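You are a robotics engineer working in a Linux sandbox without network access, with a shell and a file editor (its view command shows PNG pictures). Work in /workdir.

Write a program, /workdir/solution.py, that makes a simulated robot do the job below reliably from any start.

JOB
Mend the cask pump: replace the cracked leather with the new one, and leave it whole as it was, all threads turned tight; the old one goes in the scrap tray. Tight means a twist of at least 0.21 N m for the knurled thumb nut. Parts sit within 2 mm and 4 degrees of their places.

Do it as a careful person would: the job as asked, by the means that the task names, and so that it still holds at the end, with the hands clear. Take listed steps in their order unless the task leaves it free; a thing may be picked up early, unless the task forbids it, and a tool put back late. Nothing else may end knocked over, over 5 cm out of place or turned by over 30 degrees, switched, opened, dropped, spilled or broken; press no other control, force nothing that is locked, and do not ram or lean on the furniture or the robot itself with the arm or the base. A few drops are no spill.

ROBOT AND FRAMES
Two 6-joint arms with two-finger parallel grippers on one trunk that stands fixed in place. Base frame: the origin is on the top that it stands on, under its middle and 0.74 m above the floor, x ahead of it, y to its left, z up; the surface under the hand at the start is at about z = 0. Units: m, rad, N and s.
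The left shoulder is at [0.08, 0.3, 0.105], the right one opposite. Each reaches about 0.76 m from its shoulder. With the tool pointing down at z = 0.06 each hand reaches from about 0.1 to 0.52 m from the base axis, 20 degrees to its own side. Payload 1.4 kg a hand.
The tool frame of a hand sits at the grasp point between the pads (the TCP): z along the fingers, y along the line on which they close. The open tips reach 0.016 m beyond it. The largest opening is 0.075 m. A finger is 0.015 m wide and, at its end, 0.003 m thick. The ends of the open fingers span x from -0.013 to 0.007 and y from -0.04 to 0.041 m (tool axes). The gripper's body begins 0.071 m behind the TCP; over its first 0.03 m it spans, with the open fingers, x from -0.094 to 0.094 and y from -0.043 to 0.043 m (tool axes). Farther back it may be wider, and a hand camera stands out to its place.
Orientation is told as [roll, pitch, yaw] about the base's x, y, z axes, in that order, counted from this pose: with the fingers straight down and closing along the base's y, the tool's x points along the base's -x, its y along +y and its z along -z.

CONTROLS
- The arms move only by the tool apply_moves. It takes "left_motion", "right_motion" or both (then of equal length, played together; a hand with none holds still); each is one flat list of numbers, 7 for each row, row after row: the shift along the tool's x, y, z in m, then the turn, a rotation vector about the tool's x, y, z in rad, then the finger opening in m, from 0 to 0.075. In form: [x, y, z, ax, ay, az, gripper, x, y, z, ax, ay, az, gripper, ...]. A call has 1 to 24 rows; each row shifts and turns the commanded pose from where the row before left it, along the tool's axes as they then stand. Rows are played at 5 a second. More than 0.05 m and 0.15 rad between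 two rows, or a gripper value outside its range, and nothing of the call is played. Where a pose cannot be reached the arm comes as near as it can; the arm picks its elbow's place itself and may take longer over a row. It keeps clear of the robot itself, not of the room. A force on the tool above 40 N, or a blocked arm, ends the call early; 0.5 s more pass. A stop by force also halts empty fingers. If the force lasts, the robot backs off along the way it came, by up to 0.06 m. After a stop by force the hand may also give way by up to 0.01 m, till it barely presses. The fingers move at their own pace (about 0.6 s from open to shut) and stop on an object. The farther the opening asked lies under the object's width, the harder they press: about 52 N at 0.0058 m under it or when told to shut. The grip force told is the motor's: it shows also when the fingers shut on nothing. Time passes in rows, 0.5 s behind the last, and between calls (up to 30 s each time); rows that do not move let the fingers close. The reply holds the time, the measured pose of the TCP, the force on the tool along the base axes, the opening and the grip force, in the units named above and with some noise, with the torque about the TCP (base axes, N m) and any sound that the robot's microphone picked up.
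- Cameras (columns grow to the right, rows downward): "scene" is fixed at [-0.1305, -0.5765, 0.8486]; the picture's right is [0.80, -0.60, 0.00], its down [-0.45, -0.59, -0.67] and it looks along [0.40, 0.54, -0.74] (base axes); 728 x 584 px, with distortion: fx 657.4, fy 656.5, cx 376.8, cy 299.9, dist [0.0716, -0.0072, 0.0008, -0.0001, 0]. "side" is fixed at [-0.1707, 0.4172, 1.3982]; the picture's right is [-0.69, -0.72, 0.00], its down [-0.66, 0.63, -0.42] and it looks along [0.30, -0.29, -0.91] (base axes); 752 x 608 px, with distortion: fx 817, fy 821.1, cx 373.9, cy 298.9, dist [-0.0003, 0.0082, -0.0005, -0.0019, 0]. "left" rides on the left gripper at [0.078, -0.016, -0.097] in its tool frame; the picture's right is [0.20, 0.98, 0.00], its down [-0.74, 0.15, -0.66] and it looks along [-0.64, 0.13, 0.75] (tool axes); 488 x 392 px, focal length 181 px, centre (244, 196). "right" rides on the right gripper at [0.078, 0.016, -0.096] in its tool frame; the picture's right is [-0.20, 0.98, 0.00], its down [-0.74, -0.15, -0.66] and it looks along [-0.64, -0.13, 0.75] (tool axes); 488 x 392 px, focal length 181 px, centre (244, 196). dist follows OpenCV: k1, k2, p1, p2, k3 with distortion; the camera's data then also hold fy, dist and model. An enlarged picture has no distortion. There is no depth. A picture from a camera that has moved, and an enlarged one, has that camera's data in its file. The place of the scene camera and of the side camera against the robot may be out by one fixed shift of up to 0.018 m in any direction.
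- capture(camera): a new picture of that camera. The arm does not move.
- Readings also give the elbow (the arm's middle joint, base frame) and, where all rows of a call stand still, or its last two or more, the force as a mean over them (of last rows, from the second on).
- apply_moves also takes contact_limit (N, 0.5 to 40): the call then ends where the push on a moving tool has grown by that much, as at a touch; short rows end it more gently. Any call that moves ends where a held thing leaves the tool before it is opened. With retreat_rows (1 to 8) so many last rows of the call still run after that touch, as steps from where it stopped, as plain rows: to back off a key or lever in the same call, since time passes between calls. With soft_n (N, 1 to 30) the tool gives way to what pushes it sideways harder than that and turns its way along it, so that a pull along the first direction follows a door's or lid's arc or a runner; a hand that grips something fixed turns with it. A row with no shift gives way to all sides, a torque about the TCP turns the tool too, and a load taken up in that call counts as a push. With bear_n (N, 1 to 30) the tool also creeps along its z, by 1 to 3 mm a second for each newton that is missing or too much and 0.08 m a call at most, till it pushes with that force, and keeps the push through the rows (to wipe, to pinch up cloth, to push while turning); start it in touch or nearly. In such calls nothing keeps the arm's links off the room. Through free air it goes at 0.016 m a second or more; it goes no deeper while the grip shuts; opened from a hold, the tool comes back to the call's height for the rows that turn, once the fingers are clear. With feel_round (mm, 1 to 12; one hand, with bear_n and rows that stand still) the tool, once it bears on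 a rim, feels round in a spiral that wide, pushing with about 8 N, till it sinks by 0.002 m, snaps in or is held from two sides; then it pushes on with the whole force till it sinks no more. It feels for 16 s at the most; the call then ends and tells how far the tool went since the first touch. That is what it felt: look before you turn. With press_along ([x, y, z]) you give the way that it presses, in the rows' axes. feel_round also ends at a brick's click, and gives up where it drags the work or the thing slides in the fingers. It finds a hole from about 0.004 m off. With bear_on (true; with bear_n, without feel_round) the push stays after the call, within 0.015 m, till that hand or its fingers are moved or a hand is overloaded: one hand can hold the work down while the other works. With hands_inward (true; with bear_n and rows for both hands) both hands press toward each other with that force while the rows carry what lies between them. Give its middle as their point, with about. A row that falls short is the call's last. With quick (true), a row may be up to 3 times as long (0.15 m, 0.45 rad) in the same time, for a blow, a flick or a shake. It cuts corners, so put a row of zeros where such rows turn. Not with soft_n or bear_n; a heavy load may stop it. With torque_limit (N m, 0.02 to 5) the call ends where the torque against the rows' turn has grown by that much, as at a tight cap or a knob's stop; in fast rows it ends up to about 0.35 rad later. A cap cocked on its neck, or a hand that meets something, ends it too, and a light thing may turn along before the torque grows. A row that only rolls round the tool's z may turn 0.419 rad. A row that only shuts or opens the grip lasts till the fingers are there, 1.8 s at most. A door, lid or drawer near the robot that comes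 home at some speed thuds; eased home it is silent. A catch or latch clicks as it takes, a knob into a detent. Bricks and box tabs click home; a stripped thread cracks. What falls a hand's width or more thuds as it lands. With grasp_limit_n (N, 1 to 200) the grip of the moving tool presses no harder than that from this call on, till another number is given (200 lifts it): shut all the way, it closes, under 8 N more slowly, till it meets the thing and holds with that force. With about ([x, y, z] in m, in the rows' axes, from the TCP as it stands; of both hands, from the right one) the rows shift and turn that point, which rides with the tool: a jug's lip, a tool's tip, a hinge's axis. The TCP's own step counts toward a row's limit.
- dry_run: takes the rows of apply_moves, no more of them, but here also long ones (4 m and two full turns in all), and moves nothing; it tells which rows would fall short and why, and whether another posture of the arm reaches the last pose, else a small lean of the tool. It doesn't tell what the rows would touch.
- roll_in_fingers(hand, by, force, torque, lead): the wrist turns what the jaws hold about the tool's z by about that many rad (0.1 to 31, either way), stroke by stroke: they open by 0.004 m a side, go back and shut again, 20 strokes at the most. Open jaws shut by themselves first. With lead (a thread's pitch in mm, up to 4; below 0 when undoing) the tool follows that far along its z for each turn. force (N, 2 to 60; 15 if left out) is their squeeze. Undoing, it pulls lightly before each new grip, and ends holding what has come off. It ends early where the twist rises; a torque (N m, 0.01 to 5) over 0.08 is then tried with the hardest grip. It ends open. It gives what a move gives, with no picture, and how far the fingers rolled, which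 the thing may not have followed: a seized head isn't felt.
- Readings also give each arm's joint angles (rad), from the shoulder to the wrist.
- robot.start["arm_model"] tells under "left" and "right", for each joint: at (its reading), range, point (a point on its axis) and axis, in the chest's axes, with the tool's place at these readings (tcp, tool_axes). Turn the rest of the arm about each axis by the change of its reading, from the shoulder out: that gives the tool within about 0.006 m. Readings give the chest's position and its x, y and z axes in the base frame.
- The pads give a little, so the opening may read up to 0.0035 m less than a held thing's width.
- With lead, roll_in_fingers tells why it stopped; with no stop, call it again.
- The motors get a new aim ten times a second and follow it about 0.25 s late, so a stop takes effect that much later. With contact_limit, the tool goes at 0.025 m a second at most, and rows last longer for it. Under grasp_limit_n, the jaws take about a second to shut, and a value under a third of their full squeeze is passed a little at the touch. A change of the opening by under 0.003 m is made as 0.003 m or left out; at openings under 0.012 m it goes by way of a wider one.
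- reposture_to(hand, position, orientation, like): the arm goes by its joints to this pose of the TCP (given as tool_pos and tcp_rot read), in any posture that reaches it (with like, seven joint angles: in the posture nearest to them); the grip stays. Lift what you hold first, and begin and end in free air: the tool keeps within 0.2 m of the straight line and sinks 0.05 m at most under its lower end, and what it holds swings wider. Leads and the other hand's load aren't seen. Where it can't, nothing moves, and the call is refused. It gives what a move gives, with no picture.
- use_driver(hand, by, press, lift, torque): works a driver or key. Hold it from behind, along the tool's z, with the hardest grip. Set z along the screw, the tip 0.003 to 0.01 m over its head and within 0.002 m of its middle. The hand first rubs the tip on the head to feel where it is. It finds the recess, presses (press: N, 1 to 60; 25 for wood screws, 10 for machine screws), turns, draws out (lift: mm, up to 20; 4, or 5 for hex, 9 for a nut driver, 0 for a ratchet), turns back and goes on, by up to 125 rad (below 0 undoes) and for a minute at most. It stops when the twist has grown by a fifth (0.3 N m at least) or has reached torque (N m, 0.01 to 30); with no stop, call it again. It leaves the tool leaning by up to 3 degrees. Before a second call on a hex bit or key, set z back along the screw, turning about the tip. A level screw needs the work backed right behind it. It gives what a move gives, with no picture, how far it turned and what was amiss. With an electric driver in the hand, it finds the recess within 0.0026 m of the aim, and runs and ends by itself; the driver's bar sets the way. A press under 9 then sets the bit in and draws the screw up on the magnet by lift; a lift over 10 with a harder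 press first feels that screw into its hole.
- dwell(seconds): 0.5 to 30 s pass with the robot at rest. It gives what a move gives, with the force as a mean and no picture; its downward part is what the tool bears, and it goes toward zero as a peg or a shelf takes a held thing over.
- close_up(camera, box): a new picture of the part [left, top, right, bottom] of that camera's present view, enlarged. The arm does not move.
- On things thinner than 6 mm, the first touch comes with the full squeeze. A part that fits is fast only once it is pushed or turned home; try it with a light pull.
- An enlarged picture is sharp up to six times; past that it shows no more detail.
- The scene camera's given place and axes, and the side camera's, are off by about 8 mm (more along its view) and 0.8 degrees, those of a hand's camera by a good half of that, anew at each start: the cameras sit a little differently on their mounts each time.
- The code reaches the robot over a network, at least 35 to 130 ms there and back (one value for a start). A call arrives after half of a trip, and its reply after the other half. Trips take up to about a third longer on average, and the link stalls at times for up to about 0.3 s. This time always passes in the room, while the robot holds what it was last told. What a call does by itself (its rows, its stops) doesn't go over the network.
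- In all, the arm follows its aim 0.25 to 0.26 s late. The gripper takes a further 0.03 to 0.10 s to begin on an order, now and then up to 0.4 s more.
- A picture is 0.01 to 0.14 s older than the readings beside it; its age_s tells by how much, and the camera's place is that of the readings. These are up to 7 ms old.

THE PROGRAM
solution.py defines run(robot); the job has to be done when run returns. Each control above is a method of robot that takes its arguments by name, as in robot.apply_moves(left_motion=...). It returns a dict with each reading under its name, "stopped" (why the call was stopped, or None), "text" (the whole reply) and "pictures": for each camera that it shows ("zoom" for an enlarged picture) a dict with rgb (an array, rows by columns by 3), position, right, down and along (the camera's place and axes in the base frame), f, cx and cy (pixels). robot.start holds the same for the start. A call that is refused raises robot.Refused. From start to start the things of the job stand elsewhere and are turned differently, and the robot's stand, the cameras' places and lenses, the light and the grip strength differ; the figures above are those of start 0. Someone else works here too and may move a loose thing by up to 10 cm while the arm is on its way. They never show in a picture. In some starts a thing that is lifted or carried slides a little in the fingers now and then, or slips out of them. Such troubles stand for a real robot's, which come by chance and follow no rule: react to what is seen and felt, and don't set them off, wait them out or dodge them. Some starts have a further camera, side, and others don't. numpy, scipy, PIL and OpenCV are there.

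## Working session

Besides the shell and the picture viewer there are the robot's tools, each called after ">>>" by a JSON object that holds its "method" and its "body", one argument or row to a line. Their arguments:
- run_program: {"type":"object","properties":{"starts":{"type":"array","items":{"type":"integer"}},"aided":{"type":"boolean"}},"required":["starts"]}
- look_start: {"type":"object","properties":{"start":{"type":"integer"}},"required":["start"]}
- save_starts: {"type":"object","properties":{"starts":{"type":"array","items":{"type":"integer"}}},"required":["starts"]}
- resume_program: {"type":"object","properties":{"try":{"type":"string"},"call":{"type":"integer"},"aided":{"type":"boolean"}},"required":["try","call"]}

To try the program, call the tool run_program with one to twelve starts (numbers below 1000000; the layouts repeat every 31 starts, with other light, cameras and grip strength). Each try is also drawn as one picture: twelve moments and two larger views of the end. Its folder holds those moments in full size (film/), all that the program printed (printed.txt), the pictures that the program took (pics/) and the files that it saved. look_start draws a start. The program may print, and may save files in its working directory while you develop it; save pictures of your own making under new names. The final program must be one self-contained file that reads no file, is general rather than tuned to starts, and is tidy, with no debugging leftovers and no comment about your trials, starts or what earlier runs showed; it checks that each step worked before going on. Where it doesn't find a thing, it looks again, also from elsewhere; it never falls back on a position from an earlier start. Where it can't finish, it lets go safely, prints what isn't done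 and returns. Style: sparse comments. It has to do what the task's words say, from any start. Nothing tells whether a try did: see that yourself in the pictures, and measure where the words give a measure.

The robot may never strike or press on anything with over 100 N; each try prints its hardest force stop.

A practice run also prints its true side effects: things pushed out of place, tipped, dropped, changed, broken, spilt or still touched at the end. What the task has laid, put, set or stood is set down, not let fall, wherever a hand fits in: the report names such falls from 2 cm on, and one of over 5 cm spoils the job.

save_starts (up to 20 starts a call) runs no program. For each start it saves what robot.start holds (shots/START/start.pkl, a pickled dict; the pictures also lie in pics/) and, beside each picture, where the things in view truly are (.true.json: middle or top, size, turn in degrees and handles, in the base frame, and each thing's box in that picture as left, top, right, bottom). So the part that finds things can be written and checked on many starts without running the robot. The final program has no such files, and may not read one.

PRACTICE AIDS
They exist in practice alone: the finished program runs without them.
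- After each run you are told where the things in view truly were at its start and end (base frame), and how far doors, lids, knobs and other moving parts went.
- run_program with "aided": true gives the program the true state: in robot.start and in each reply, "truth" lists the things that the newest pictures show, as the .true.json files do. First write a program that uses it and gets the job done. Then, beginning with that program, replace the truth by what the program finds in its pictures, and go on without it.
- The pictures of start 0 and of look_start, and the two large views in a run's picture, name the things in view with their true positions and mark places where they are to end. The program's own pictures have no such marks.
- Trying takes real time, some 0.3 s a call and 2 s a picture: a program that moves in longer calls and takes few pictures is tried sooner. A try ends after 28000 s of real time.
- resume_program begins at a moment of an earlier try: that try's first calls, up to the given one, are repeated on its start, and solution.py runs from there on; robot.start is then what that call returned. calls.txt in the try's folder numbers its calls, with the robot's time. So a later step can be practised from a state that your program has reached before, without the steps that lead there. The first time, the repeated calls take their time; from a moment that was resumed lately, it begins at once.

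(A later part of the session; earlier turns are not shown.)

```bash
cd /workdir; mkdir -p dev; cat > dev/ov.py <<'E'
import pickle,json,numpy as np,cv2
ims=[]
for s in range(31):
    d=pickle.load(open(f'shots/{s}/start.pkl','rb'))
    t=json.load(open(f'shots/{s}/pics/000_scene.true.json'))['things']
    p=d['pictures']['scene']
    print(s,list(d['pictures']),p['position'],p['rgb'].shape,round(p['f']), d['pictures']['left']['f'],d['pictures']['left']['rgb'].shape, d['chest position'],d['arm_model']['left']['point'][0])
    for x in t: print('    ',x['name'],x.get('centre',x.get('top')),x['size'],x['yaw'],x.get('foot_top_z'))
    im=cv2.resize(p['rgb'][:,:,::-1],(500,400)).copy()
    cv2.putText(im,str(s),(5,25),0,0.9,(0,255,255),2)
    ims.append(im)
ims.append(ims[0]*0)
for k in range(0,32,12):
    sub=ims[k:k+12]
    while len(sub)%4: sub.append(ims[0]*0)
    cv2.imwrite(f'dev/ov{k//12}.png',np.vstack([np.hstack(sub[i:i+4]) for i in range(0,len(sub),4)]))
E
python3 dev/ov.py | grep -v "scrap \["
```

```text
0 ['scene', 'right', 'left', 'side'] [-0.1305 -0.5765  0.8486] (584, 728, 3) 657 180.7 (392, 488, 3) [-0.0, -0.0003, 0.105] [0.06, 0.3, -0.0409]
     new leather [0.154, 0.122, 0.01] [0.058, 0.058, 0.02] -126.0 [0.0, 0.02]
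     pump barrel [0.239, -0.05, 0.151] [0.154, 0.105, 0.152] -90.0 [0.075, 0.228]
     knurled thumb nut [0.257, 0.014, 0.089] [0.028, 0.028, 0.017] -90.0 [0.08, 0.097]
     knurled thumb nut [0.257, -0.114, 0.089] [0.028, 0.028, 0.017] -90.0 [0.08, 0.097]
     leaflet [0.516, 0.344, 0.133] [0.42, 0.193, 0.265] -82.0 [0.0, 0.265]
     scrap tray [0.217, -0.32, 0.011] [0.14, 0.11, 0.022] -90.0 [0.0, 0.022]
1 ['scene', 'right', 'left', 'side'] [-0.1132 -0.4151  0.8615] (584, 728, 3) 792 180.7 (392, 488, 3) [0.0001, 0.0001, 0.1051] [0.06, 0.3, -0.0409]
     new leather [0.214, 0.188, 0.01] [0.058, 0.058, 0.02] 76.0 [0.0, 0.02]
     pump barrel [0.339, 0.15, 0.151] [0.154, 0.105, 0.152] -90.0 [0.075, 0.228]
     knurled thumb nut [0.357, 0.214, 0.089] [0.028, 0.028, 0.017] -90.0 [0.08, 0.097]
     knurled thumb nut [0.357, 0.086, 0.089] [0.028, 0.028, 0.017] -90.0 [0.08, 0.097]
     leaflet [0.562, 0.332, 0.133] [0.42, 0.193, 0.265] -79.0 [0.0, 0.265]
     scrap tray [0.317, -0.12, 0.011] [0.14, 0.11, 0.022] -90.0 [0.0, 0.022]
2 ['scene', 'right', 'left', 'side'] [-0.2482 -0.2238  0.8576] (584, 728, 3) 792 180.7 (392, 488, 3) [0.0001, -0.0002, 0.105] [0.06, 0.3, -0.0409]
     new leather [0.343, 0.311, 0.01] [0.058, 0.058, 0.02] 43.0 [0.0, 0.02]
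     pump barrel [0.339, 0.1, 0.151] [0.154, 0.105, 0.152] -90.0 [0.075, 0.228]
     knurled thumb nut [0.357, 0.164, 0.089] [0.028, 0.028, 0.017] -90.0 [0.08, 0.097]
     knurled thumb nut [0.357, 0.036, 0.089] [0.028, 0.028, 0.017] -90.0 [0.08, 0.097]
     scrap tray [0.317, -0.17, 0.011] [0.14, 0.11, 0.022] -90.0 [0.0, 0.022]
     leaflet [0.594, 0.321, 0.133] [0.42, 0.193, 0.265] -106.0 [0.0, 0.265]
3 ['scene', 'right', 'left', 'side'] [-0.2362 -0.4877  0.7681] (584, 728, 3) 792 180.7 (392, 488, 3) [-0.0001, 0.0001, 0.1049] [0.06, 0.3, -0.0409]
     new leather [0.279, 0.383, 0.01] [0.058, 0.058, 0.02] 28.0 [0.0, 0.02]
     pump barrel [0.239, 0.15, 0.151] [0.154, 0.105, 0.152] -90.0 [0.075, 0.228]
     knurled thumb nut [0.257, 0.214, 0.089] [0.028, 0.028, 0.017] -90.0 [0.08, 0.097]
     knurled thumb nut [0.257, 0.086, 0.089] [0.028, 0.028, 0.017] -90.0 [0.08, 0.097]
     leaflet [0.509, 0.535, 0.133] [0.42, 0.193, 0.265] -85.0 [0.0, 0.265]
     scrap tray [0.217, -0.12, 0.011] [0.14, 0.11, 0.022] -90.0 [0.0, 0.022]
4 ['scene', 'right', 'left', 'side'] [-0.049  -0.5732  0.7396] (584, 728, 3) 729 180.7 (392, 488, 3) [-0.0001, -0.0002, 0.1049] [0.06, 0.3, -0.0409]
     new leather [0.299, 0.184, 0.01] [0.058, 0.058, 0.02] 111.0 [0.0, 0.02]
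     pump barrel [0.289, 0.05, 0.151] [0.154, 0.105, 0.152] -90.0 [0.075, 0.228]
     knurled thumb nut [0.307, 0.114, 0.089] [0.028, 0.028, 0.017] -90.0 [0.08, 0.097]
     knurled thumb nut [0.307, -0.014, 0.089] [0.028, 0.028, 0.017] -90.0 [0.08, 0.097]
     leaflet [0.585, 0.279, 0.133] [0.42, 0.193, 0.265] -88.0 [0.0, 0.265]
     scrap tray [0.267, -0.22, 0.011] [0.14, 0.11, 0.022] -90.0 [0.0, 0.022]
5 ['scene', 'right', 'left', 'side'] [ 0.6579 -0.2401  0.9241] (584, 728, 3) 658 180.7 (392, 488, 3) [-0.0001, -0.0001, 0.105] [0.06, 0.3, -0.0409]
     new leather [0.267, 0.071, 0.01] [0.058, 0.058, 0.02] 62.0 [0.0, 0.02]
     pump barrel [0.339, 0.1, 0.151] [0.154, 0.105, 0.152] -90.0 [0.075, 0.228]
     knurled thumb nut [0.357, 0.164, 0.089] [0.028, 0.028, 0.017] -90.0 [0.08, 0.097]
     knurled thumb nut [0.357, 0.036, 0.089] [0.028, 0.028, 0.017] -90.0 [0.08, 0.097]
     leaflet [0.526, 0.417, 0.133] [0.42, 0.193, 0.265] -79.0 [0.0, 0.265]
     scrap tray [0.317, -0.17, 0.011] [0.14, 0.11, 0.022] -90.0 [0.0, 0.022]
6 ['scene', 'right', 'left', 'side'] [-0.0577 -0.3509  0.9838] (584, 728, 3) 646 180.7 (392, 488, 3) [-0.0001, -0.0001, 0.1051] [0.06, 0.3, -0.0409]
     new leather [0.226, 0.413, 0.01] [0.058, 0.058, 0.02] 126.0 [0.0, 0.02]
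     pump barrel [0.289, 0.1, 0.151] [0.154, 0.105, 0.152] -90.0 [0.075, 0.228]
     knurled thumb nut [0.307, 0.164, 0.089] [0.028, 0.028, 0.017] -90.0 [0.08, 0.097]
     knurled thumb nut [0.307, 0.036, 0.089] [0.028, 0.028, 0.017] -90.0 [0.08, 0.097]
     scrap tray [0.267, -0.17, 0.011] [0.14, 0.11, 0.022] -90.0 [0.0, 0.022]
     leaflet [0.496, 0.501, 0.133] [0.42, 0.193, 0.265] -90.0 [0.0, 0.265]
7 ['scene', 'right', 'left', 'side'] [-0.2564 -0.4294  0.8247] (584, 728, 3) 792 180.7 (392, 488, 3) [0.0001, -0.0, 0.1051] [0.06, 0.3, -0.0409]
     new leather [0.165, 0.164, 0.01] [0.058, 0.058, 0.02] -5.0 [0.0, 0.02]
     pump barrel [0.339, 0.1, 0.151] [0.154, 0.105, 0.152] -90.0 [0.075, 0.228]
     knurled thumb nut [0.357, 0.164, 0.089] [0.028, 0.028, 0.017] -90.0 [0.08, 0.097]
     knurled thumb nut [0.357, 0.036, 0.089] [0.028, 0.028, 0.017] -90.0 [0.08, 0.097]
     scrap tray [0.317, -0.17, 0.011] [0.14, 0.11, 0.022] -90.0 [0.0, 0.022]
     leaflet [0.558, 0.464, 0.133] [0.42, 0.193, 0.265] -83.0 [0.0, 0.265]
8 ['scene', 'right', 'left', 'side'] [-0.557  -0.6257  0.9141] (584, 728, 3) 792 180.7 (392, 488, 3) [0.0, -0.0, 0.105] [0.06, 0.3, -0.0409]
     new leather [0.229, 0.171, 0.01] [0.058, 0.058, 0.02] -118.0 [0.0, 0.02]
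     pump barrel [0.289, 0.0, 0.151] [0.154, 0.105, 0.152] -90.0 [0.075, 0.228]
     knurled thumb nut [0.307, 0.064, 0.089] [0.028, 0.028, 0.017] -90.0 [0.08, 0.097]
     knurled thumb nut [0.307, -0.064, 0.089] [0.028, 0.028, 0.017] -90.0 [0.08, 0.097]
     leaflet [0.553, 0.204, 0.133] [0.42, 0.193, 0.265] -104.0 [0.0, 0.265]
     scrap tray [0.267, -0.27, 0.011] [0.14, 0.11, 0.022] -90.0 [0.0, 0.022]
9 ['scene', 'right', 'left', 'side'] [ 0.6546 -0.3008  0.9275] (584, 728, 3) 792 180.7 (392, 488, 3) [0.0001, 0.0001, 0.105] [0.06, 0.3, -0.0409]
     new leather [0.226, 0.097, 0.01] [0.058, 0.058, 0.02] -121.0 [0.0, 0.02]
     pump barrel [0.339, 0.1, 0.151] [0.154, 0.105, 0.152] -90.0 [0.075, 0.228]
     knurled thumb nut [0.357, 0.164, 0.089] [0.028, 0.028, 0.017] -90.0 [0.08, 0.097]
     knurled thumb nut [0.357, 0.036, 0.089] [0.028, 0.028, 0.017] -90.0 [0.08, 0.097]
     scrap tray [0.317, -0.17, 0.011] [0.14, 0.11, 0.022] -90.0 [0.0, 0.022]
     leaflet [0.603, 0.4, 0.133] [0.42, 0.193, 0.265] -79.0 [0.0, 0.265]
10 ['scene', 'right', 'left', 'side'] [ 0.5695 -0.3048  0.9489] (584, 728, 3) 718 180.7 (392, 488, 3) [0.0001, 0.0, 0.105] [0.06, 0.3, -0.0409]
     new leather [0.273, 0.221, 0.01] [0.058, 0.058, 0.02] 125.0 [0.0, 0.02]
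     pump barrel [0.289, 0.05, 0.151] [0.154, 0.105, 0.152] -90.0 [0.075, 0.228]
     knurled thumb nut [0.307, 0.114, 0.089] [0.028, 0.028, 0.017] -90.0 [0.08, 0.097]
     knurled thumb nut [0.307, -0.014, 0.089] [0.028, 0.028, 0.017] -90.0 [0.08, 0.097]
     scrap tray [0.267, -0.22, 0.011] [0.14, 0.11, 0.022] -90.0 [0.0, 0.022]
     leaflet [0.48, 0.394, 0.133] [0.42, 0.193, 0.265] -105.0 [0.0, 0.265]
11 ['scene', 'right', 'left', 'side'] [ 0.6344 -0.3996  0.9134] (584, 728, 3) 727 180.7 (392, 488, 3) [0.0001, -0.0001, 0.1052] [0.06, 0.3, -0.0409]
     new leather [0.202, 0.22, 0.01] [0.058, 0.058, 0.02] 103.0 [0.0, 0.02]
     pump barrel [0.339, 0.1, 0.151] [0.154, 0.105, 0.152] -90.0 [0.075, 0.228]
     knurled thumb nut [0.357, 0.164, 0.089] [0.028, 0.028, 0.017] -90.0 [0.08, 0.097]
     knurled thumb nut [0.357, 0.036, 0.089] [0.028, 0.028, 0.017] -90.0 [0.08, 0.097]
     scrap tray [0.317, -0.17, 0.011] [0.14, 0.11, 0.022] -90.0 [0.0, 0.022]
     leaflet [0.636, 0.33, 0.133] [0.42, 0.193, 0.265] -93.0 [0.0, 0.265]
12 ['scene', 'right', 'left', 'side'] [0.0828 1.0883 0.6833] (584, 728, 3) 640 180.7 (392, 488, 3) [0.0, 0.0001, 0.1049] [0.06, 0.3, -0.0409]
     new leather [0.226, 0.394, 0.01] [0.058, 0.058, 0.02] -21.0 [0.0, 0.02]
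     pump barrel [0.239, 0.15, 0.151] [0.154, 0.105, 0.152] -90.0 [0.075, 0.228]
     knurled thumb nut [0.257, 0.214, 0.089] [0.028, 0.028, 0.017] -90.0 [0.08, 0.097]
     knurled thumb nut [0.257, 0.086, 0.089] [0.028, 0.028, 0.017] -90.0 [0.08, 0.097]
     scrap tray [0.217, -0.12, 0.011] [0.14, 0.11, 0.022] -90.0 [0.0, 0.022]
     leaflet [0.458, 0.548, 0.133] [0.42, 0.193, 0.265] -109.0 [0.0, 0.265]
13 ['scene', 'right', 'left', 'side'] [-0.2022  0.6558  0.7834] (584, 728, 3) 643 180.7 (392, 488, 3) [0.0001, -0.0001, 0.1049] [0.06, 0.3, -0.0409]
     new leather [0.344, 0.205, 0.01] [0.058, 0.058, 0.02] 42.0 [0.0, 0.02]
     pump barrel [0.289, 0.05, 0.151] [0.154, 0.105, 0.152] -90.0 [0.075, 0.228]
     knurled thumb nut [0.307, 0.114, 0.089] [0.028, 0.028, 0.017] -90.0 [0.08, 0.097]
     knurled thumb nut [0.307, -0.014, 0.089] [0.028, 0.028, 0.017] -90.0 [0.08, 0.097]
     leaflet [0.51, 0.365, 0.133] [0.42, 0.193, 0.265] -87.0 [0.0, 0.265]
     scrap tray [0.267, -0.22, 0.011] [0.14, 0.11, 0.022] -90.0 [0.0, 0.022]
14 ['scene', 'right', 'left', 'side'] [-0.1815 -0.4719  0.7731] (584, 728, 3) 792 180.7 (392, 488, 3) [0.0002, -0.0002, 0.1049] [0.06, 0.3, -0.0409]
     new leather [0.339, 0.336, 0.01] [0.058, 0.058, 0.02] 53.0 [0.0, 0.02]
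     pump barrel [0.339, 0.15, 0.151] [0.154, 0.105, 0.152] -90.0 [0.075, 0.228]
     knurled thumb nut [0.357, 0.214, 0.089] [0.028, 0.028, 0.017] -90.0 [0.08, 0.097]
     knurled thumb nut [0.357, 0.086, 0.089] [0.028, 0.028, 0.017] -90.0 [0.08, 0.097]
     scrap tray [0.317, -0.12, 0.011] [0.14, 0.11, 0.022] -90.0 [0.0, 0.022]
     leaflet [0.533, 0.522, 0.133] [0.42, 0.193, 0.265] -91.0 [0.0, 0.265]
15 ['scene', 'right', 'left', 'side'] [-0.0803 -0.364   0.9594] (584, 728, 3) 648 180.7 (392, 488, 3) [0.0001, -0.0, 0.1051] [0.06, 0.3, -0.0409]
     new leather [0.215, 0.193, 0.01] [0.058, 0.058, 0.02] -82.0 [0.0, 0.02]
     pump barrel [0.289, 0.05, 0.151] [0.154, 0.105, 0.152] -90.0 [0.075, 0.228]
     knurled thumb nut [0.307, 0.114, 0.089] [0.028, 0.028, 0.017] -90.0 [0.08, 0.097]
     knurled thumb nut [0.307, -0.014, 0.089] [0.028, 0.028, 0.017] -90.0 [0.08, 0.097]
     leaflet [0.522, 0.403, 0.133] [0.42, 0.193, 0.265] -94.0 [0.0, 0.265]
     scrap tray [0.267, -0.22, 0.011] [0.14, 0.11, 0.022] -90.0 [0.0, 0.022]
16 ['scene', 'right', 'left', 'side'] [-0.2075 -0.3576  0.9402] (584, 728, 3) 786 180.7 (392, 488, 3) [0.0001, -0.0, 0.1049] [0.06, 0.3, -0.0409]
     new leather [0.191, 0.393, 0.01] [0.058, 0.058, 0.02] -122.0 [0.0, 0.02]
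     pump barrel [0.339, 0.15, 0.151] [0.154, 0.105, 0.152] -90.0 [0.075, 0.228]
     knurled thumb nut [0.357, 0.214, 0.089] [0.028, 0.028, 0.017] -90.0 [0.08, 0.097]
     knurled thumb nut [0.357, 0.086, 0.089] [0.028, 0.028, 0.017] -90.0 [0.08, 0.097]
     scrap tray [0.317, -0.12, 0.011] [0.14, 0.11, 0.022] -90.0 [0.0, 0.022]
     leaflet [0.588, 0.514, 0.133] [0.42, 0.193, 0.265] -96.0 [0.0, 0.265]
17 ['scene', 'right', 'left', 'side'] [ 0.0657 -0.4153  0.9261] (584, 728, 3) 790 180.7 (392, 488, 3) [0.0001, -0.0001, 0.105] [0.06, 0.3, -0.0409]
     new leather [0.244, 0.061, 0.01] [0.058, 0.058, 0.02] -144.0 [0.0, 0.02]
     pump barrel [0.339, 0.1, 0.151] [0.154, 0.105, 0.152] -90.0 [0.075, 0.228]
     knurled thumb nut [0.357, 0.164, 0.089] [0.028, 0.028, 0.017] -90.0 [0.08, 0.097]
     knurled thumb nut [0.357, 0.036, 0.089] [0.028, 0.028, 0.017] -90.0 [0.08, 0.097]
     scrap tray [0.317, -0.17, 0.011] [0.14, 0.11, 0.022] -90.0 [0.0, 0.022]
     leaflet [0.535, 0.436, 0.133] [0.42, 0.193, 0.265] -78.0 [0.0, 0.265]
18 ['scene', 'right', 'left', 'side'] [-0.2324 -0.5254  0.7156] (584, 728, 3) 792 180.7 (392, 488, 3) [-0.0001, 0.0001, 0.1052] [0.06, 0.3, -0.0409]
     new leather [0.199, 0.147, 0.01] [0.058, 0.058, 0.02] -84.0 [0.0, 0.02]
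     pump barrel [0.339, 0.1, 0.151] [0.154, 0.105, 0.152] -90.0 [0.075, 0.228]
     knurled thumb nut [0.357, 0.164, 0.089] [0.028, 0.028, 0.017] -90.0 [0.08, 0.097]
     knurled thumb nut [0.357, 0.036, 0.089] [0.028, 0.028, 0.017] -90.0 [0.08, 0.097]
     scrap tray [0.317, -0.17, 0.011] [0.14, 0.11, 0.022] -90.0 [0.0, 0.022]
     leaflet [0.659, 0.447, 0.133] [0.42, 0.193, 0.265] -84.0 [0.0, 0.265]
19 ['scene', 'right', 'left', 'side'] [-0.301  -0.6134  0.6413] (584, 728, 3) 792 180.7 (392, 488, 3) [0.0002, -0.0001, 0.1049] [0.06, 0.3, -0.0409]
     new leather [0.205, -0.079, 0.01] [0.058, 0.058, 0.02] 108.0 [0.0, 0.02]
     pump barrel [0.289, -0.05, 0.151] [0.154, 0.105, 0.152] -90.0 [0.075, 0.228]
     knurled thumb nut [0.307, 0.014, 0.089] [0.028, 0.028, 0.017] -90.0 [0.08, 0.097]
     knurled thumb nut [0.307, -0.114, 0.089] [0.028, 0.028, 0.017] -90.0 [0.08, 0.097]
     scrap tray [0.267, -0.32, 0.011] [0.14, 0.11, 0.022] -90.0 [0.0, 0.022]
     leaflet [0.518, 0.138, 0.133] [0.42, 0.193, 0.265] -90.0 [0.0, 0.265]
20 ['scene', 'right', 'left', 'side'] [-0.379  -0.5037  0.7187] (584, 728, 3) 764 180.7 (392, 488, 3) [0.0, -0.0, 0.1051] [0.06, 0.3, -0.0409]
     new leather [0.145, 0.144, 0.01] [0.058, 0.058, 0.02] 171.0 [0.0, 0.02]
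     pump barrel [0.289, 0.0, 0.151] [0.154, 0.105, 0.152] -90.0 [0.075, 0.228]
     knurled thumb nut [0.307, 0.064, 0.089] [0.028, 0.028, 0.017] -90.0 [0.08, 0.097]
     knurled thumb nut [0.307, -0.064, 0.089] [0.028, 0.028, 0.017] -90.0 [0.08, 0.097]
     scrap tray [0.267, -0.27, 0.011] [0.14, 0.11, 0.022] -90.0 [0.0, 0.022]
     leaflet [0.584, 0.324, 0.133] [0.42, 0.193, 0.265] -93.0 [0.0, 0.265]
21 ['scene', 'right', 'left', 'side'] [0.2493 0.8546 0.6526] (584, 728, 3) 692 180.7 (392, 488, 3) [0.0, -0.0002, 0.105] [0.06, 0.3, -0.0409]
     new leather [0.237, 0.208, 0.01] [0.058, 0.058, 0.02] 167.0 [0.0, 0.02]
     pump barrel [0.339, 0.1, 0.151] [0.154, 0.105, 0.152] -90.0 [0.075, 0.228]
     knurled thumb nut [0.357, 0.164, 0.089] [0.028, 0.028, 0.017] -90.0 [0.08, 0.097]
     knurled thumb nut [0.357, 0.036, 0.089] [0.028, 0.028, 0.017] -90.0 [0.08, 0.097]
     scrap tray [0.317, -0.17, 0.011] [0.14, 0.11, 0.022] -90.0 [0.0, 0.022]
     leaflet [0.627, 0.291, 0.133] [0.42, 0.193, 0.265] -87.0 [0.0, 0.265]
22 ['scene', 'right', 'left', 'side'] [-0.367  -0.673   1.1269] (584, 728, 3) 792 180.7 (392, 488, 3) [-0.0001, 0.0, 0.105] [0.06, 0.3, -0.0409]
     new leather [0.174, 0.226, 0.01] [0.058, 0.058, 0.02] -1.0 [0.0, 0.02]
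     pump barrel [0.289, -0.05, 0.151] [0.154, 0.105, 0.152] -90.0 [0.075, 0.228]
     knurled thumb nut [0.307, 0.014, 0.089] [0.028, 0.028, 0.017] -90.0 [0.08, 0.097]
     knurled thumb nut [0.307, -0.114, 0.089] [0.028, 0.028, 0.017] -90.0 [0.08, 0.097]
     scrap tray [0.267, -0.32, 0.011] [0.14, 0.11, 0.022] -90.0 [0.0, 0.022]
     leaflet [0.572, 0.147, 0.133] [0.42, 0.193, 0.265] -103.0 [0.0, 0.265]
23 ['scene', 'right', 'left', 'side'] [-0.224   0.3515  0.8694] (584, 728, 3) 792 180.7 (392, 488, 3) [0.0001, -0.0001, 0.105] [0.06, 0.3, -0.0409]
     new leather [0.142, 0.058, 0.01] [0.058, 0.058, 0.02] 72.0 [0.0, 0.02]
     pump barrel [0.289, -0.05, 0.151] [0.154, 0.105, 0.152] -90.0 [0.075, 0.228]
     knurled thumb nut [0.307, 0.014, 0.089] [0.028, 0.028, 0.017] -90.0 [0.08, 0.097]
     knurled thumb nut [0.307, -0.114, 0.089] [0.028, 0.028, 0.017] -90.0 [0.08, 0.097]
     scrap tray [0.267, -0.32, 0.011] [0.14, 0.11, 0.022] -90.0 [0.0, 0.022]
     leaflet [0.517, 0.219, 0.133] [0.42, 0.193, 0.265] -71.0 [0.0, 0.265]
24 ['scene', 'right', 'left', 'side'] [-0.2414 -0.4964  0.7626] (584, 728, 3) 792 180.7 (392, 488, 3) [-0.0002, -0.0, 0.105] [0.06, 0.3, -0.0409]
     new leather [0.179, 0.23, 0.01] [0.058, 0.058, 0.02] -79.0 [0.0, 0.02]
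     pump barrel [0.289, 0.05, 0.151] [0.154, 0.105, 0.152] -90.0 [0.075, 0.228]
     knurled thumb nut [0.307, 0.114, 0.089] [0.028, 0.028, 0.017] -90.0 [0.08, 0.097]
     knurled thumb nut [0.307, -0.014, 0.089] [0.028, 0.028, 0.017] -90.0 [0.08, 0.097]
     leaflet [0.556, 0.235, 0.133] [0.42, 0.193, 0.265] -102.0 [0.0, 0.265]
     scrap tray [0.267, -0.22, 0.011] [0.14, 0.11, 0.022] -90.0 [0.0, 0.022]
25 ['scene', 'right', 'left', 'side'] [-0.2566 -0.3445  0.8992] (584, 728, 3) 732 180.7 (392, 488, 3) [-0.0001, 0.0001, 0.105] [0.06, 0.3, -0.0409]
     new leather [0.322, 0.061, 0.01] [0.058, 0.058, 0.02] 65.0 [0.0, 0.02]
     pump barrel [0.189, 0.1, 0.151] [0.154, 0.105, 0.152] -90.0 [0.075, 0.228]
     knurled thumb nut [0.207, 0.164, 0.089] [0.028, 0.028, 0.017] -90.0 [0.08, 0.097]
     knurled thumb nut [0.207, 0.036, 0.089] [0.028, 0.028, 0.017] -90.0 [0.08, 0.097]
     leaflet [0.398, 0.472, 0.133] [0.42, 0.193, 0.265] -104.0 [0.0, 0.265]
     scrap tray [0.167, -0.17, 0.011] [0.14, 0.11, 0.022] -90.0 [0.0, 0.022]
26 ['scene', 'right', 'left', 'side'] [-0.2857 -0.5172  0.7148] (584, 728, 3) 709 180.7 (392, 488, 3) [0.0, -0.0, 0.105] [0.06, 0.3, -0.0409]
     new leather [0.144, 0.15, 0.01] [0.058, 0.058, 0.02] -110.0 [0.0, 0.02]
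     pump barrel [0.239, 0.05, 0.151] [0.154, 0.105, 0.152] -90.0 [0.075, 0.228]
     knurled thumb nut [0.257, 0.114, 0.089] [0.028, 0.028, 0.017] -90.0 [0.08, 0.097]
     knurled thumb nut [0.257, -0.014, 0.089] [0.028, 0.028, 0.017] -90.0 [0.08, 0.097]
     leaflet [0.432, 0.426, 0.133] [0.42, 0.193, 0.265] -92.0 [0.0, 0.265]
     scrap tray [0.217, -0.22, 0.011] [0.14, 0.11, 0.022] -90.0 [0.0, 0.022]
27 ['scene', 'right', 'left', 'side'] [-0.4147 -0.3894  0.6807] (584, 728, 3) 792 180.7 (392, 488, 3) [-0.0002, 0.0, 0.1051] [0.06, 0.3, -0.0409]
     new leather [0.178, 0.176, 0.01] [0.058, 0.058, 0.02] 98.0 [0.0, 0.02]
     pump barrel [0.289, 0.05, 0.151] [0.154, 0.105, 0.152] -90.0 [0.075, 0.228]
     knurled thumb nut [0.307, 0.114, 0.089] [0.028, 0.028, 0.017] -90.0 [0.08, 0.097]
     knurled thumb nut [0.307, -0.014, 0.089] [0.028, 0.028, 0.017] -90.0 [0.08, 0.097]
     leaflet [0.543, 0.264, 0.133] [0.42, 0.193, 0.265] -110.0 [0.0, 0.265]
     scrap tray [0.267, -0.22, 0.011] [0.14, 0.11, 0.022] -90.0 [0.0, 0.022]
28 ['scene', 'right', 'left', 'side'] [-0.3433 -0.4202  0.6687] (584, 728, 3) 792 180.7 (392, 488, 3) [0.0001, -0.0001, 0.105] [0.06, 0.3, -0.0409]
     new leather [0.276, 0.331, 0.01] [0.058, 0.058, 0.02] 68.0 [0.0, 0.02]
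     pump barrel [0.339, 0.15, 0.151] [0.154, 0.105, 0.152] -90.0 [0.075, 0.228]
     knurled thumb nut [0.357, 0.214, 0.089] [0.028, 0.028, 0.017] -90.0 [0.08, 0.097]
     knurled thumb nut [0.357, 0.086, 0.089] [0.028, 0.028, 0.017] -90.0 [0.08, 0.097]
     scrap tray [0.317, -0.12, 0.011] [0.14, 0.11, 0.022] -90.0 [0.0, 0.022]
     leaflet [0.603, 0.416, 0.133] [0.42, 0.193, 0.265] -98.0 [0.0, 0.265]
29 ['scene', 'right', 'left', 'side'] [-0.1066 -0.5174  0.8829] (584, 728, 3) 725 180.7 (392, 488, 3) [-0.0, 0.0, 0.1051] [0.06, 0.3, -0.0409]
     new leather [0.216, 0.163, 0.01] [0.058, 0.058, 0.02] 168.0 [0.0, 0.02]
     pump barrel [0.239, -0.05, 0.151] [0.154, 0.105, 0.152] -90.0 [0.075, 0.228]
     knurled thumb nut [0.257, 0.014, 0.089] [0.028, 0.028, 0.017] -90.0 [0.08, 0.097]
     knurled thumb nut [0.257, -0.114, 0.089] [0.028, 0.028, 0.017] -90.0 [0.08, 0.097]
     leaflet [0.491, 0.329, 0.133] [0.42, 0.193, 0.265] -84.0 [0.0, 0.265]
     scrap tray [0.217, -0.32, 0.011] [0.14, 0.11, 0.022] -90.0 [0.0, 0.022]
30 ['scene', 'right', 'left', 'side'] [-0.1931 -0.3558  0.8964] (584, 728, 3) 792 180.7 (392, 488, 3) [0.0001, -0.0001, 0.1049] [0.06, 0.3, -0.0409]
     new leather [0.241, 0.186, 0.01] [0.058, 0.058, 0.02] -173.0 [0.0, 0.02]
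     pump barrel [0.289, 0.05, 0.151] [0.154, 0.105, 0.152] -90.0 [0.075, 0.228]
     knurled thumb nut [0.307, 0.114, 0.089] [0.028, 0.028, 0.017] -90.0 [0.08, 0.097]
     knurled thumb nut [0.307, -0.014, 0.089] [0.028, 0.028, 0.017] -90.0 [0.08, 0.097]
     scrap tray [0.267, -0.22, 0.011] [0.14, 0.11, 0.022] -90.0 [0.0, 0.022]
     leaflet [0.586, 0.397, 0.133] [0.42, 0.193, 0.265] -96.0 [0.0, 0.265]
```

View /workdir/dev/ov0.png

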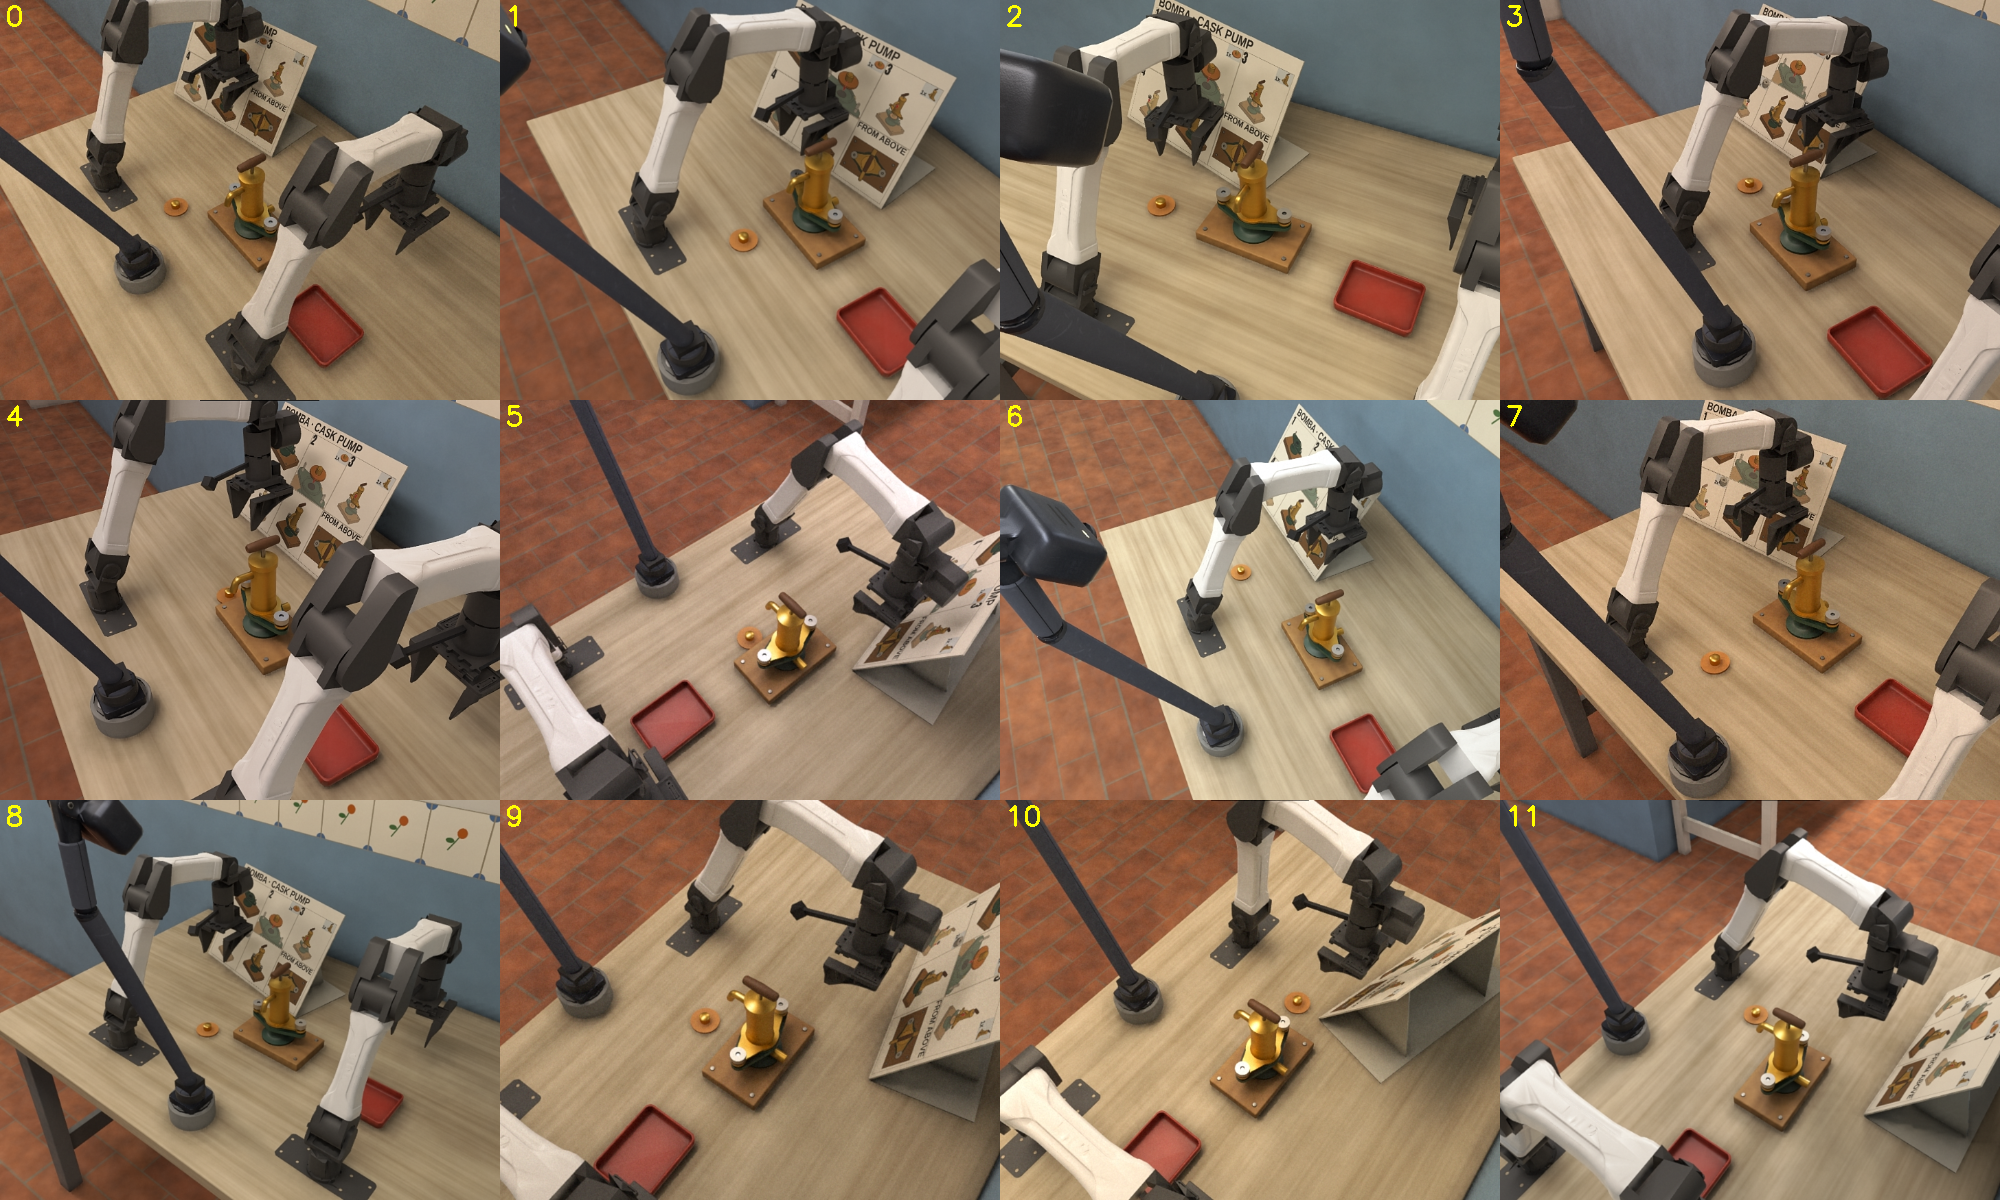

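View /workdir/dev/ov1.png

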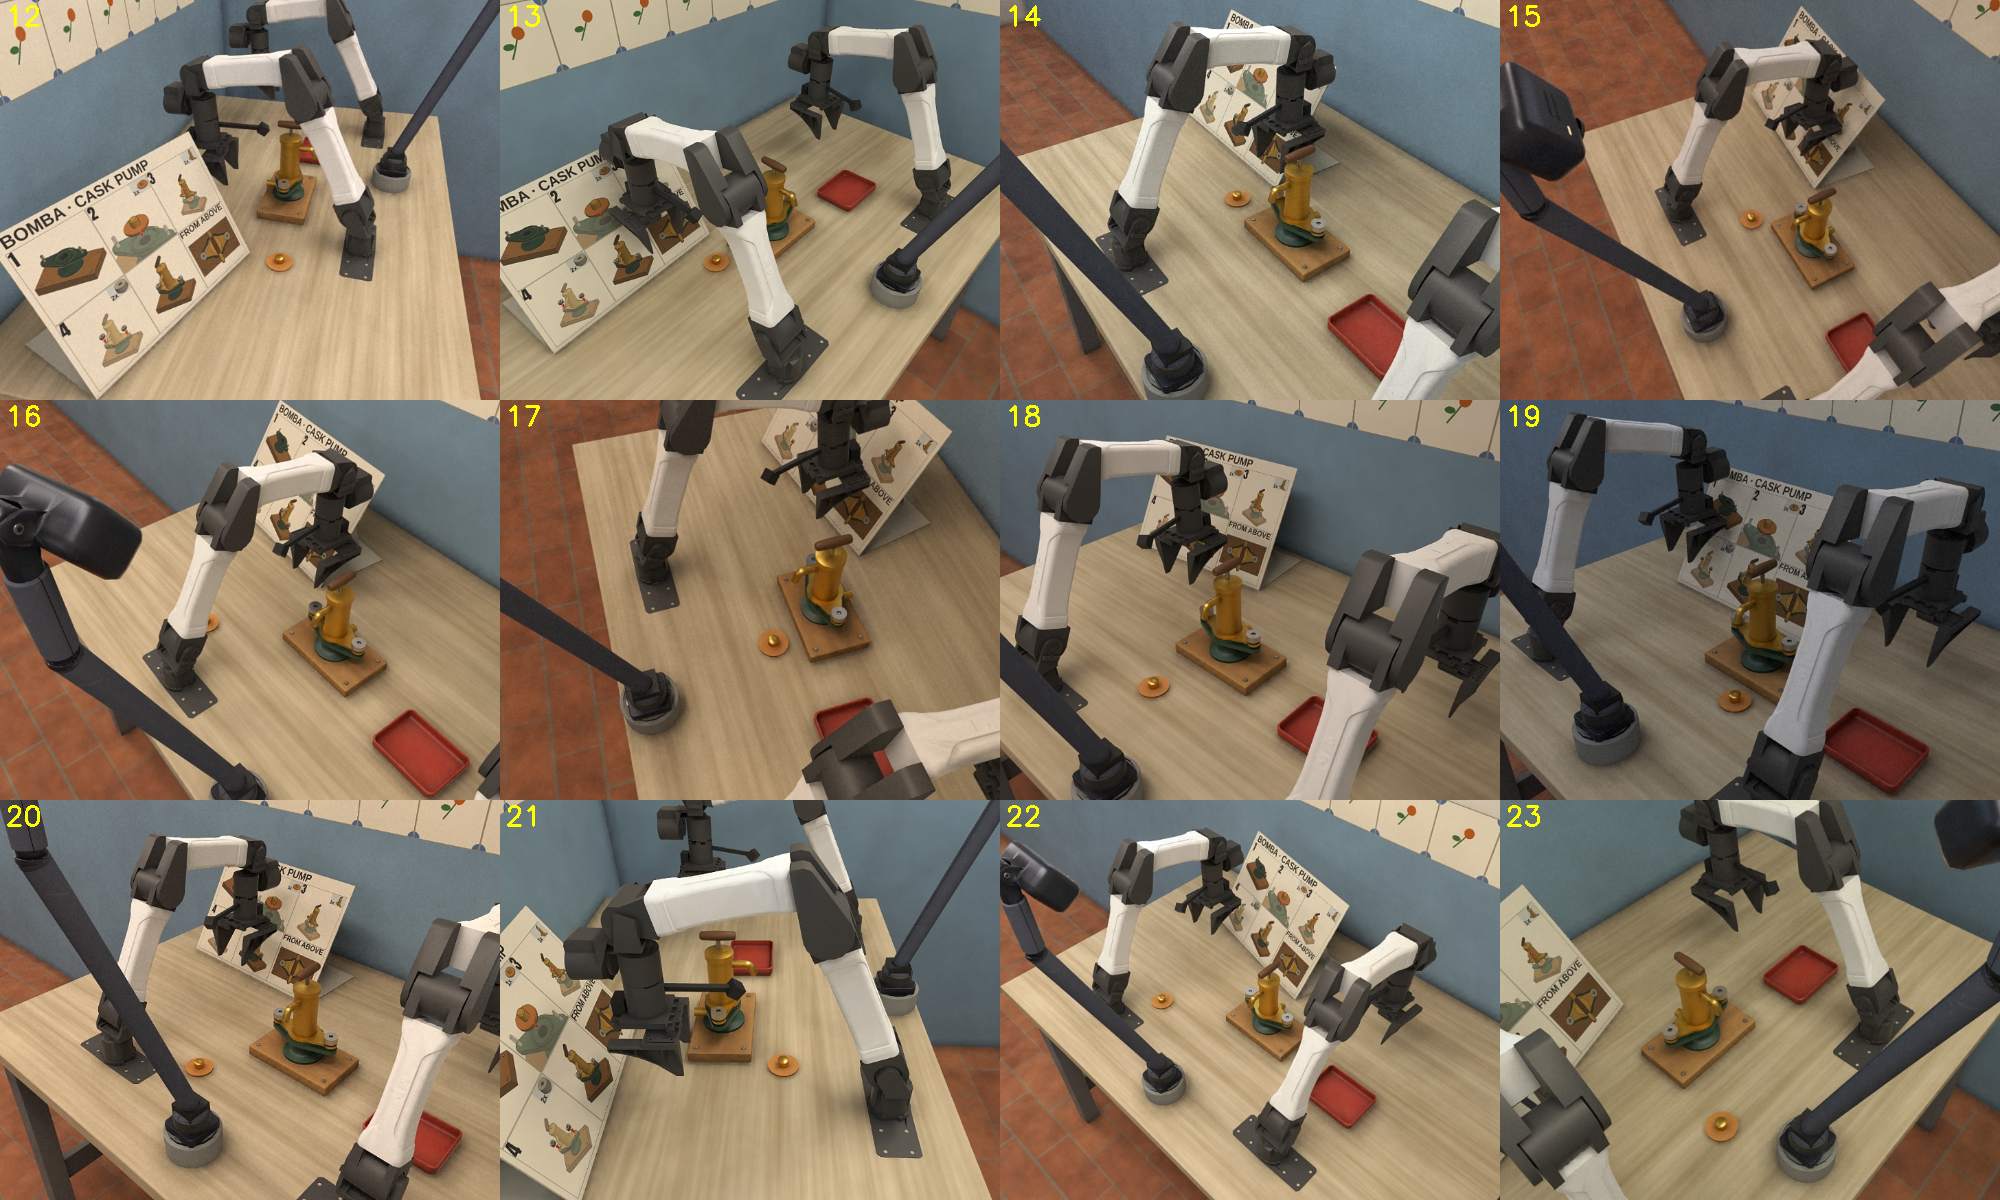

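View /workdir/dev/ov2.png

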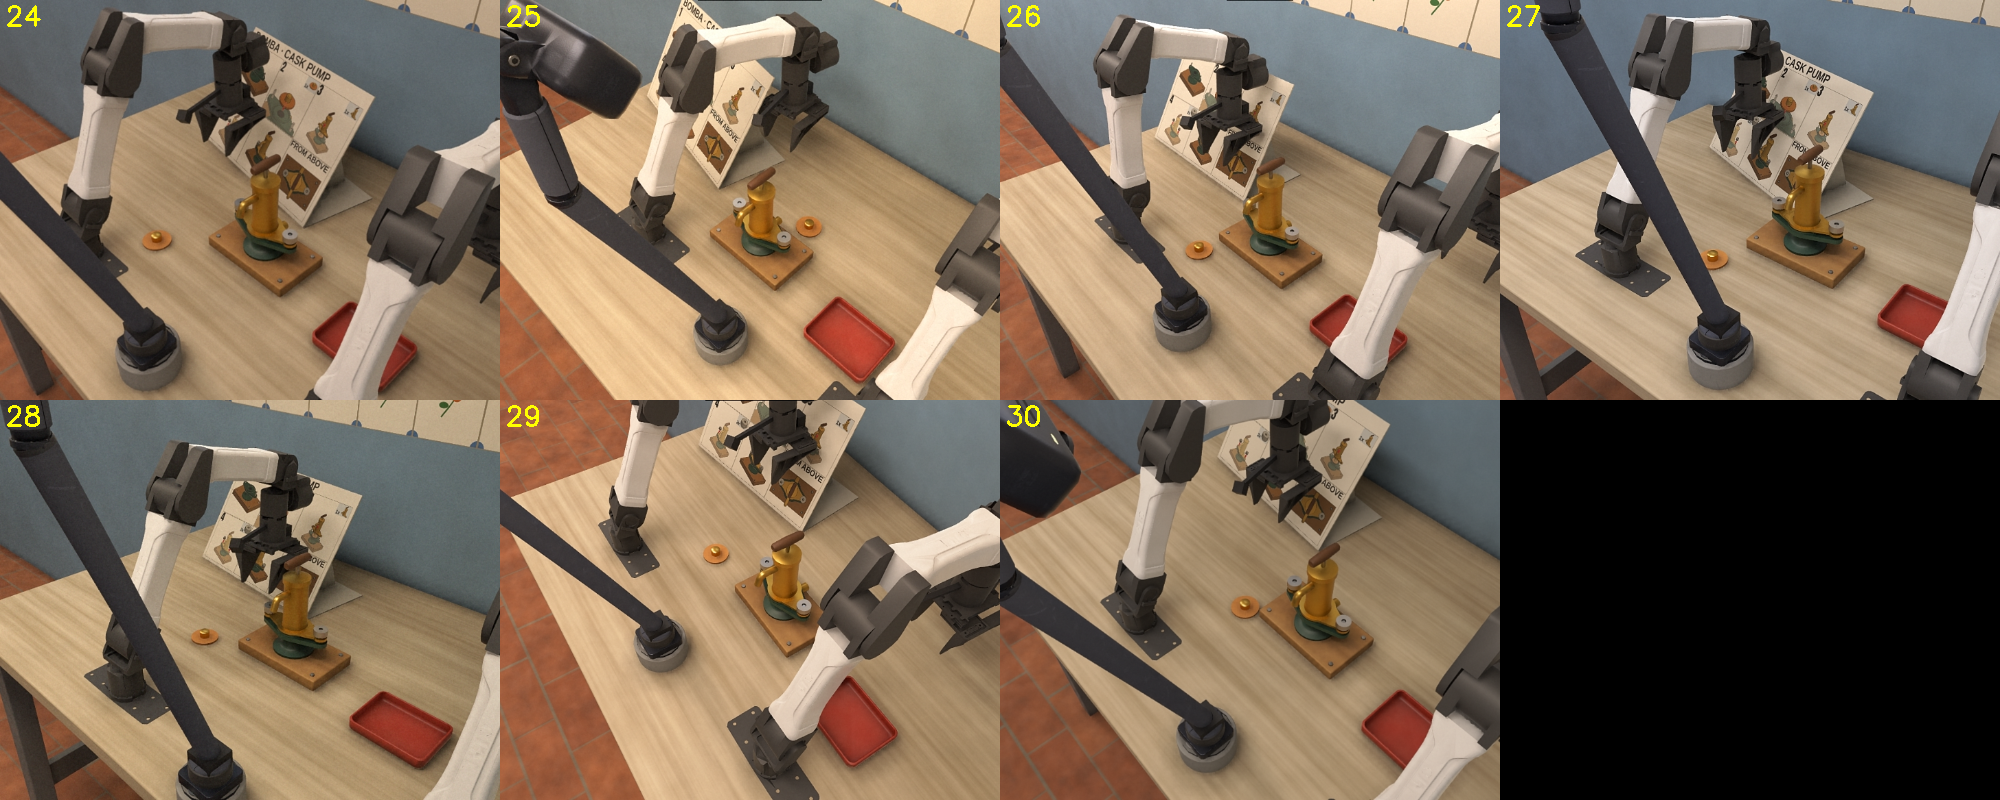

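```bash
cd /workdir; cat > solution.py <<'E'
import numpy as np, cv2, pickle
def run(robot):
    print([m for m in dir(robot) if not m.startswith('_')])
    tr=robot.start.get('truth')
    print(tr)
    def proj(p,P):
        d=np.array(P)-p['position']
        z=d@p['along']
        return p['cx']+p['f']*(d@p['right'])/z, p['cy']+p['f']*(d@p['down'])/z, p['f']/z
    things=tr if isinstance(tr,list) else tr['things']
    for cam in ('scene','side'):
        p=robot.start['pictures'][cam]
        for t in things:
            r={'pump barrel':0.14,'leaflet':0.22,'knurled thumb nut':0.05,'new leather':0.05}.get(t['name'])
            if not r: continue
            c=np.array(t['centre'])
            if t['name']=='pump barrel': c[2]=0.11
            u,v,s=proj(p,c)
            h,w=p['rgb'].shape[:2]
            try:
                z=robot.close_up(camera=cam,box=[int(max(0,u-r*s)),int(max(0,v-r*s)),int(min(w,u+r*s)),int(min(h,v+r*s))])
                print(cam,t['name'],z['text'],z['pictures']['zoom']['rgb'].shape)
            except robot.Refused as e: print(e)
E
```

```text
(no output)
```

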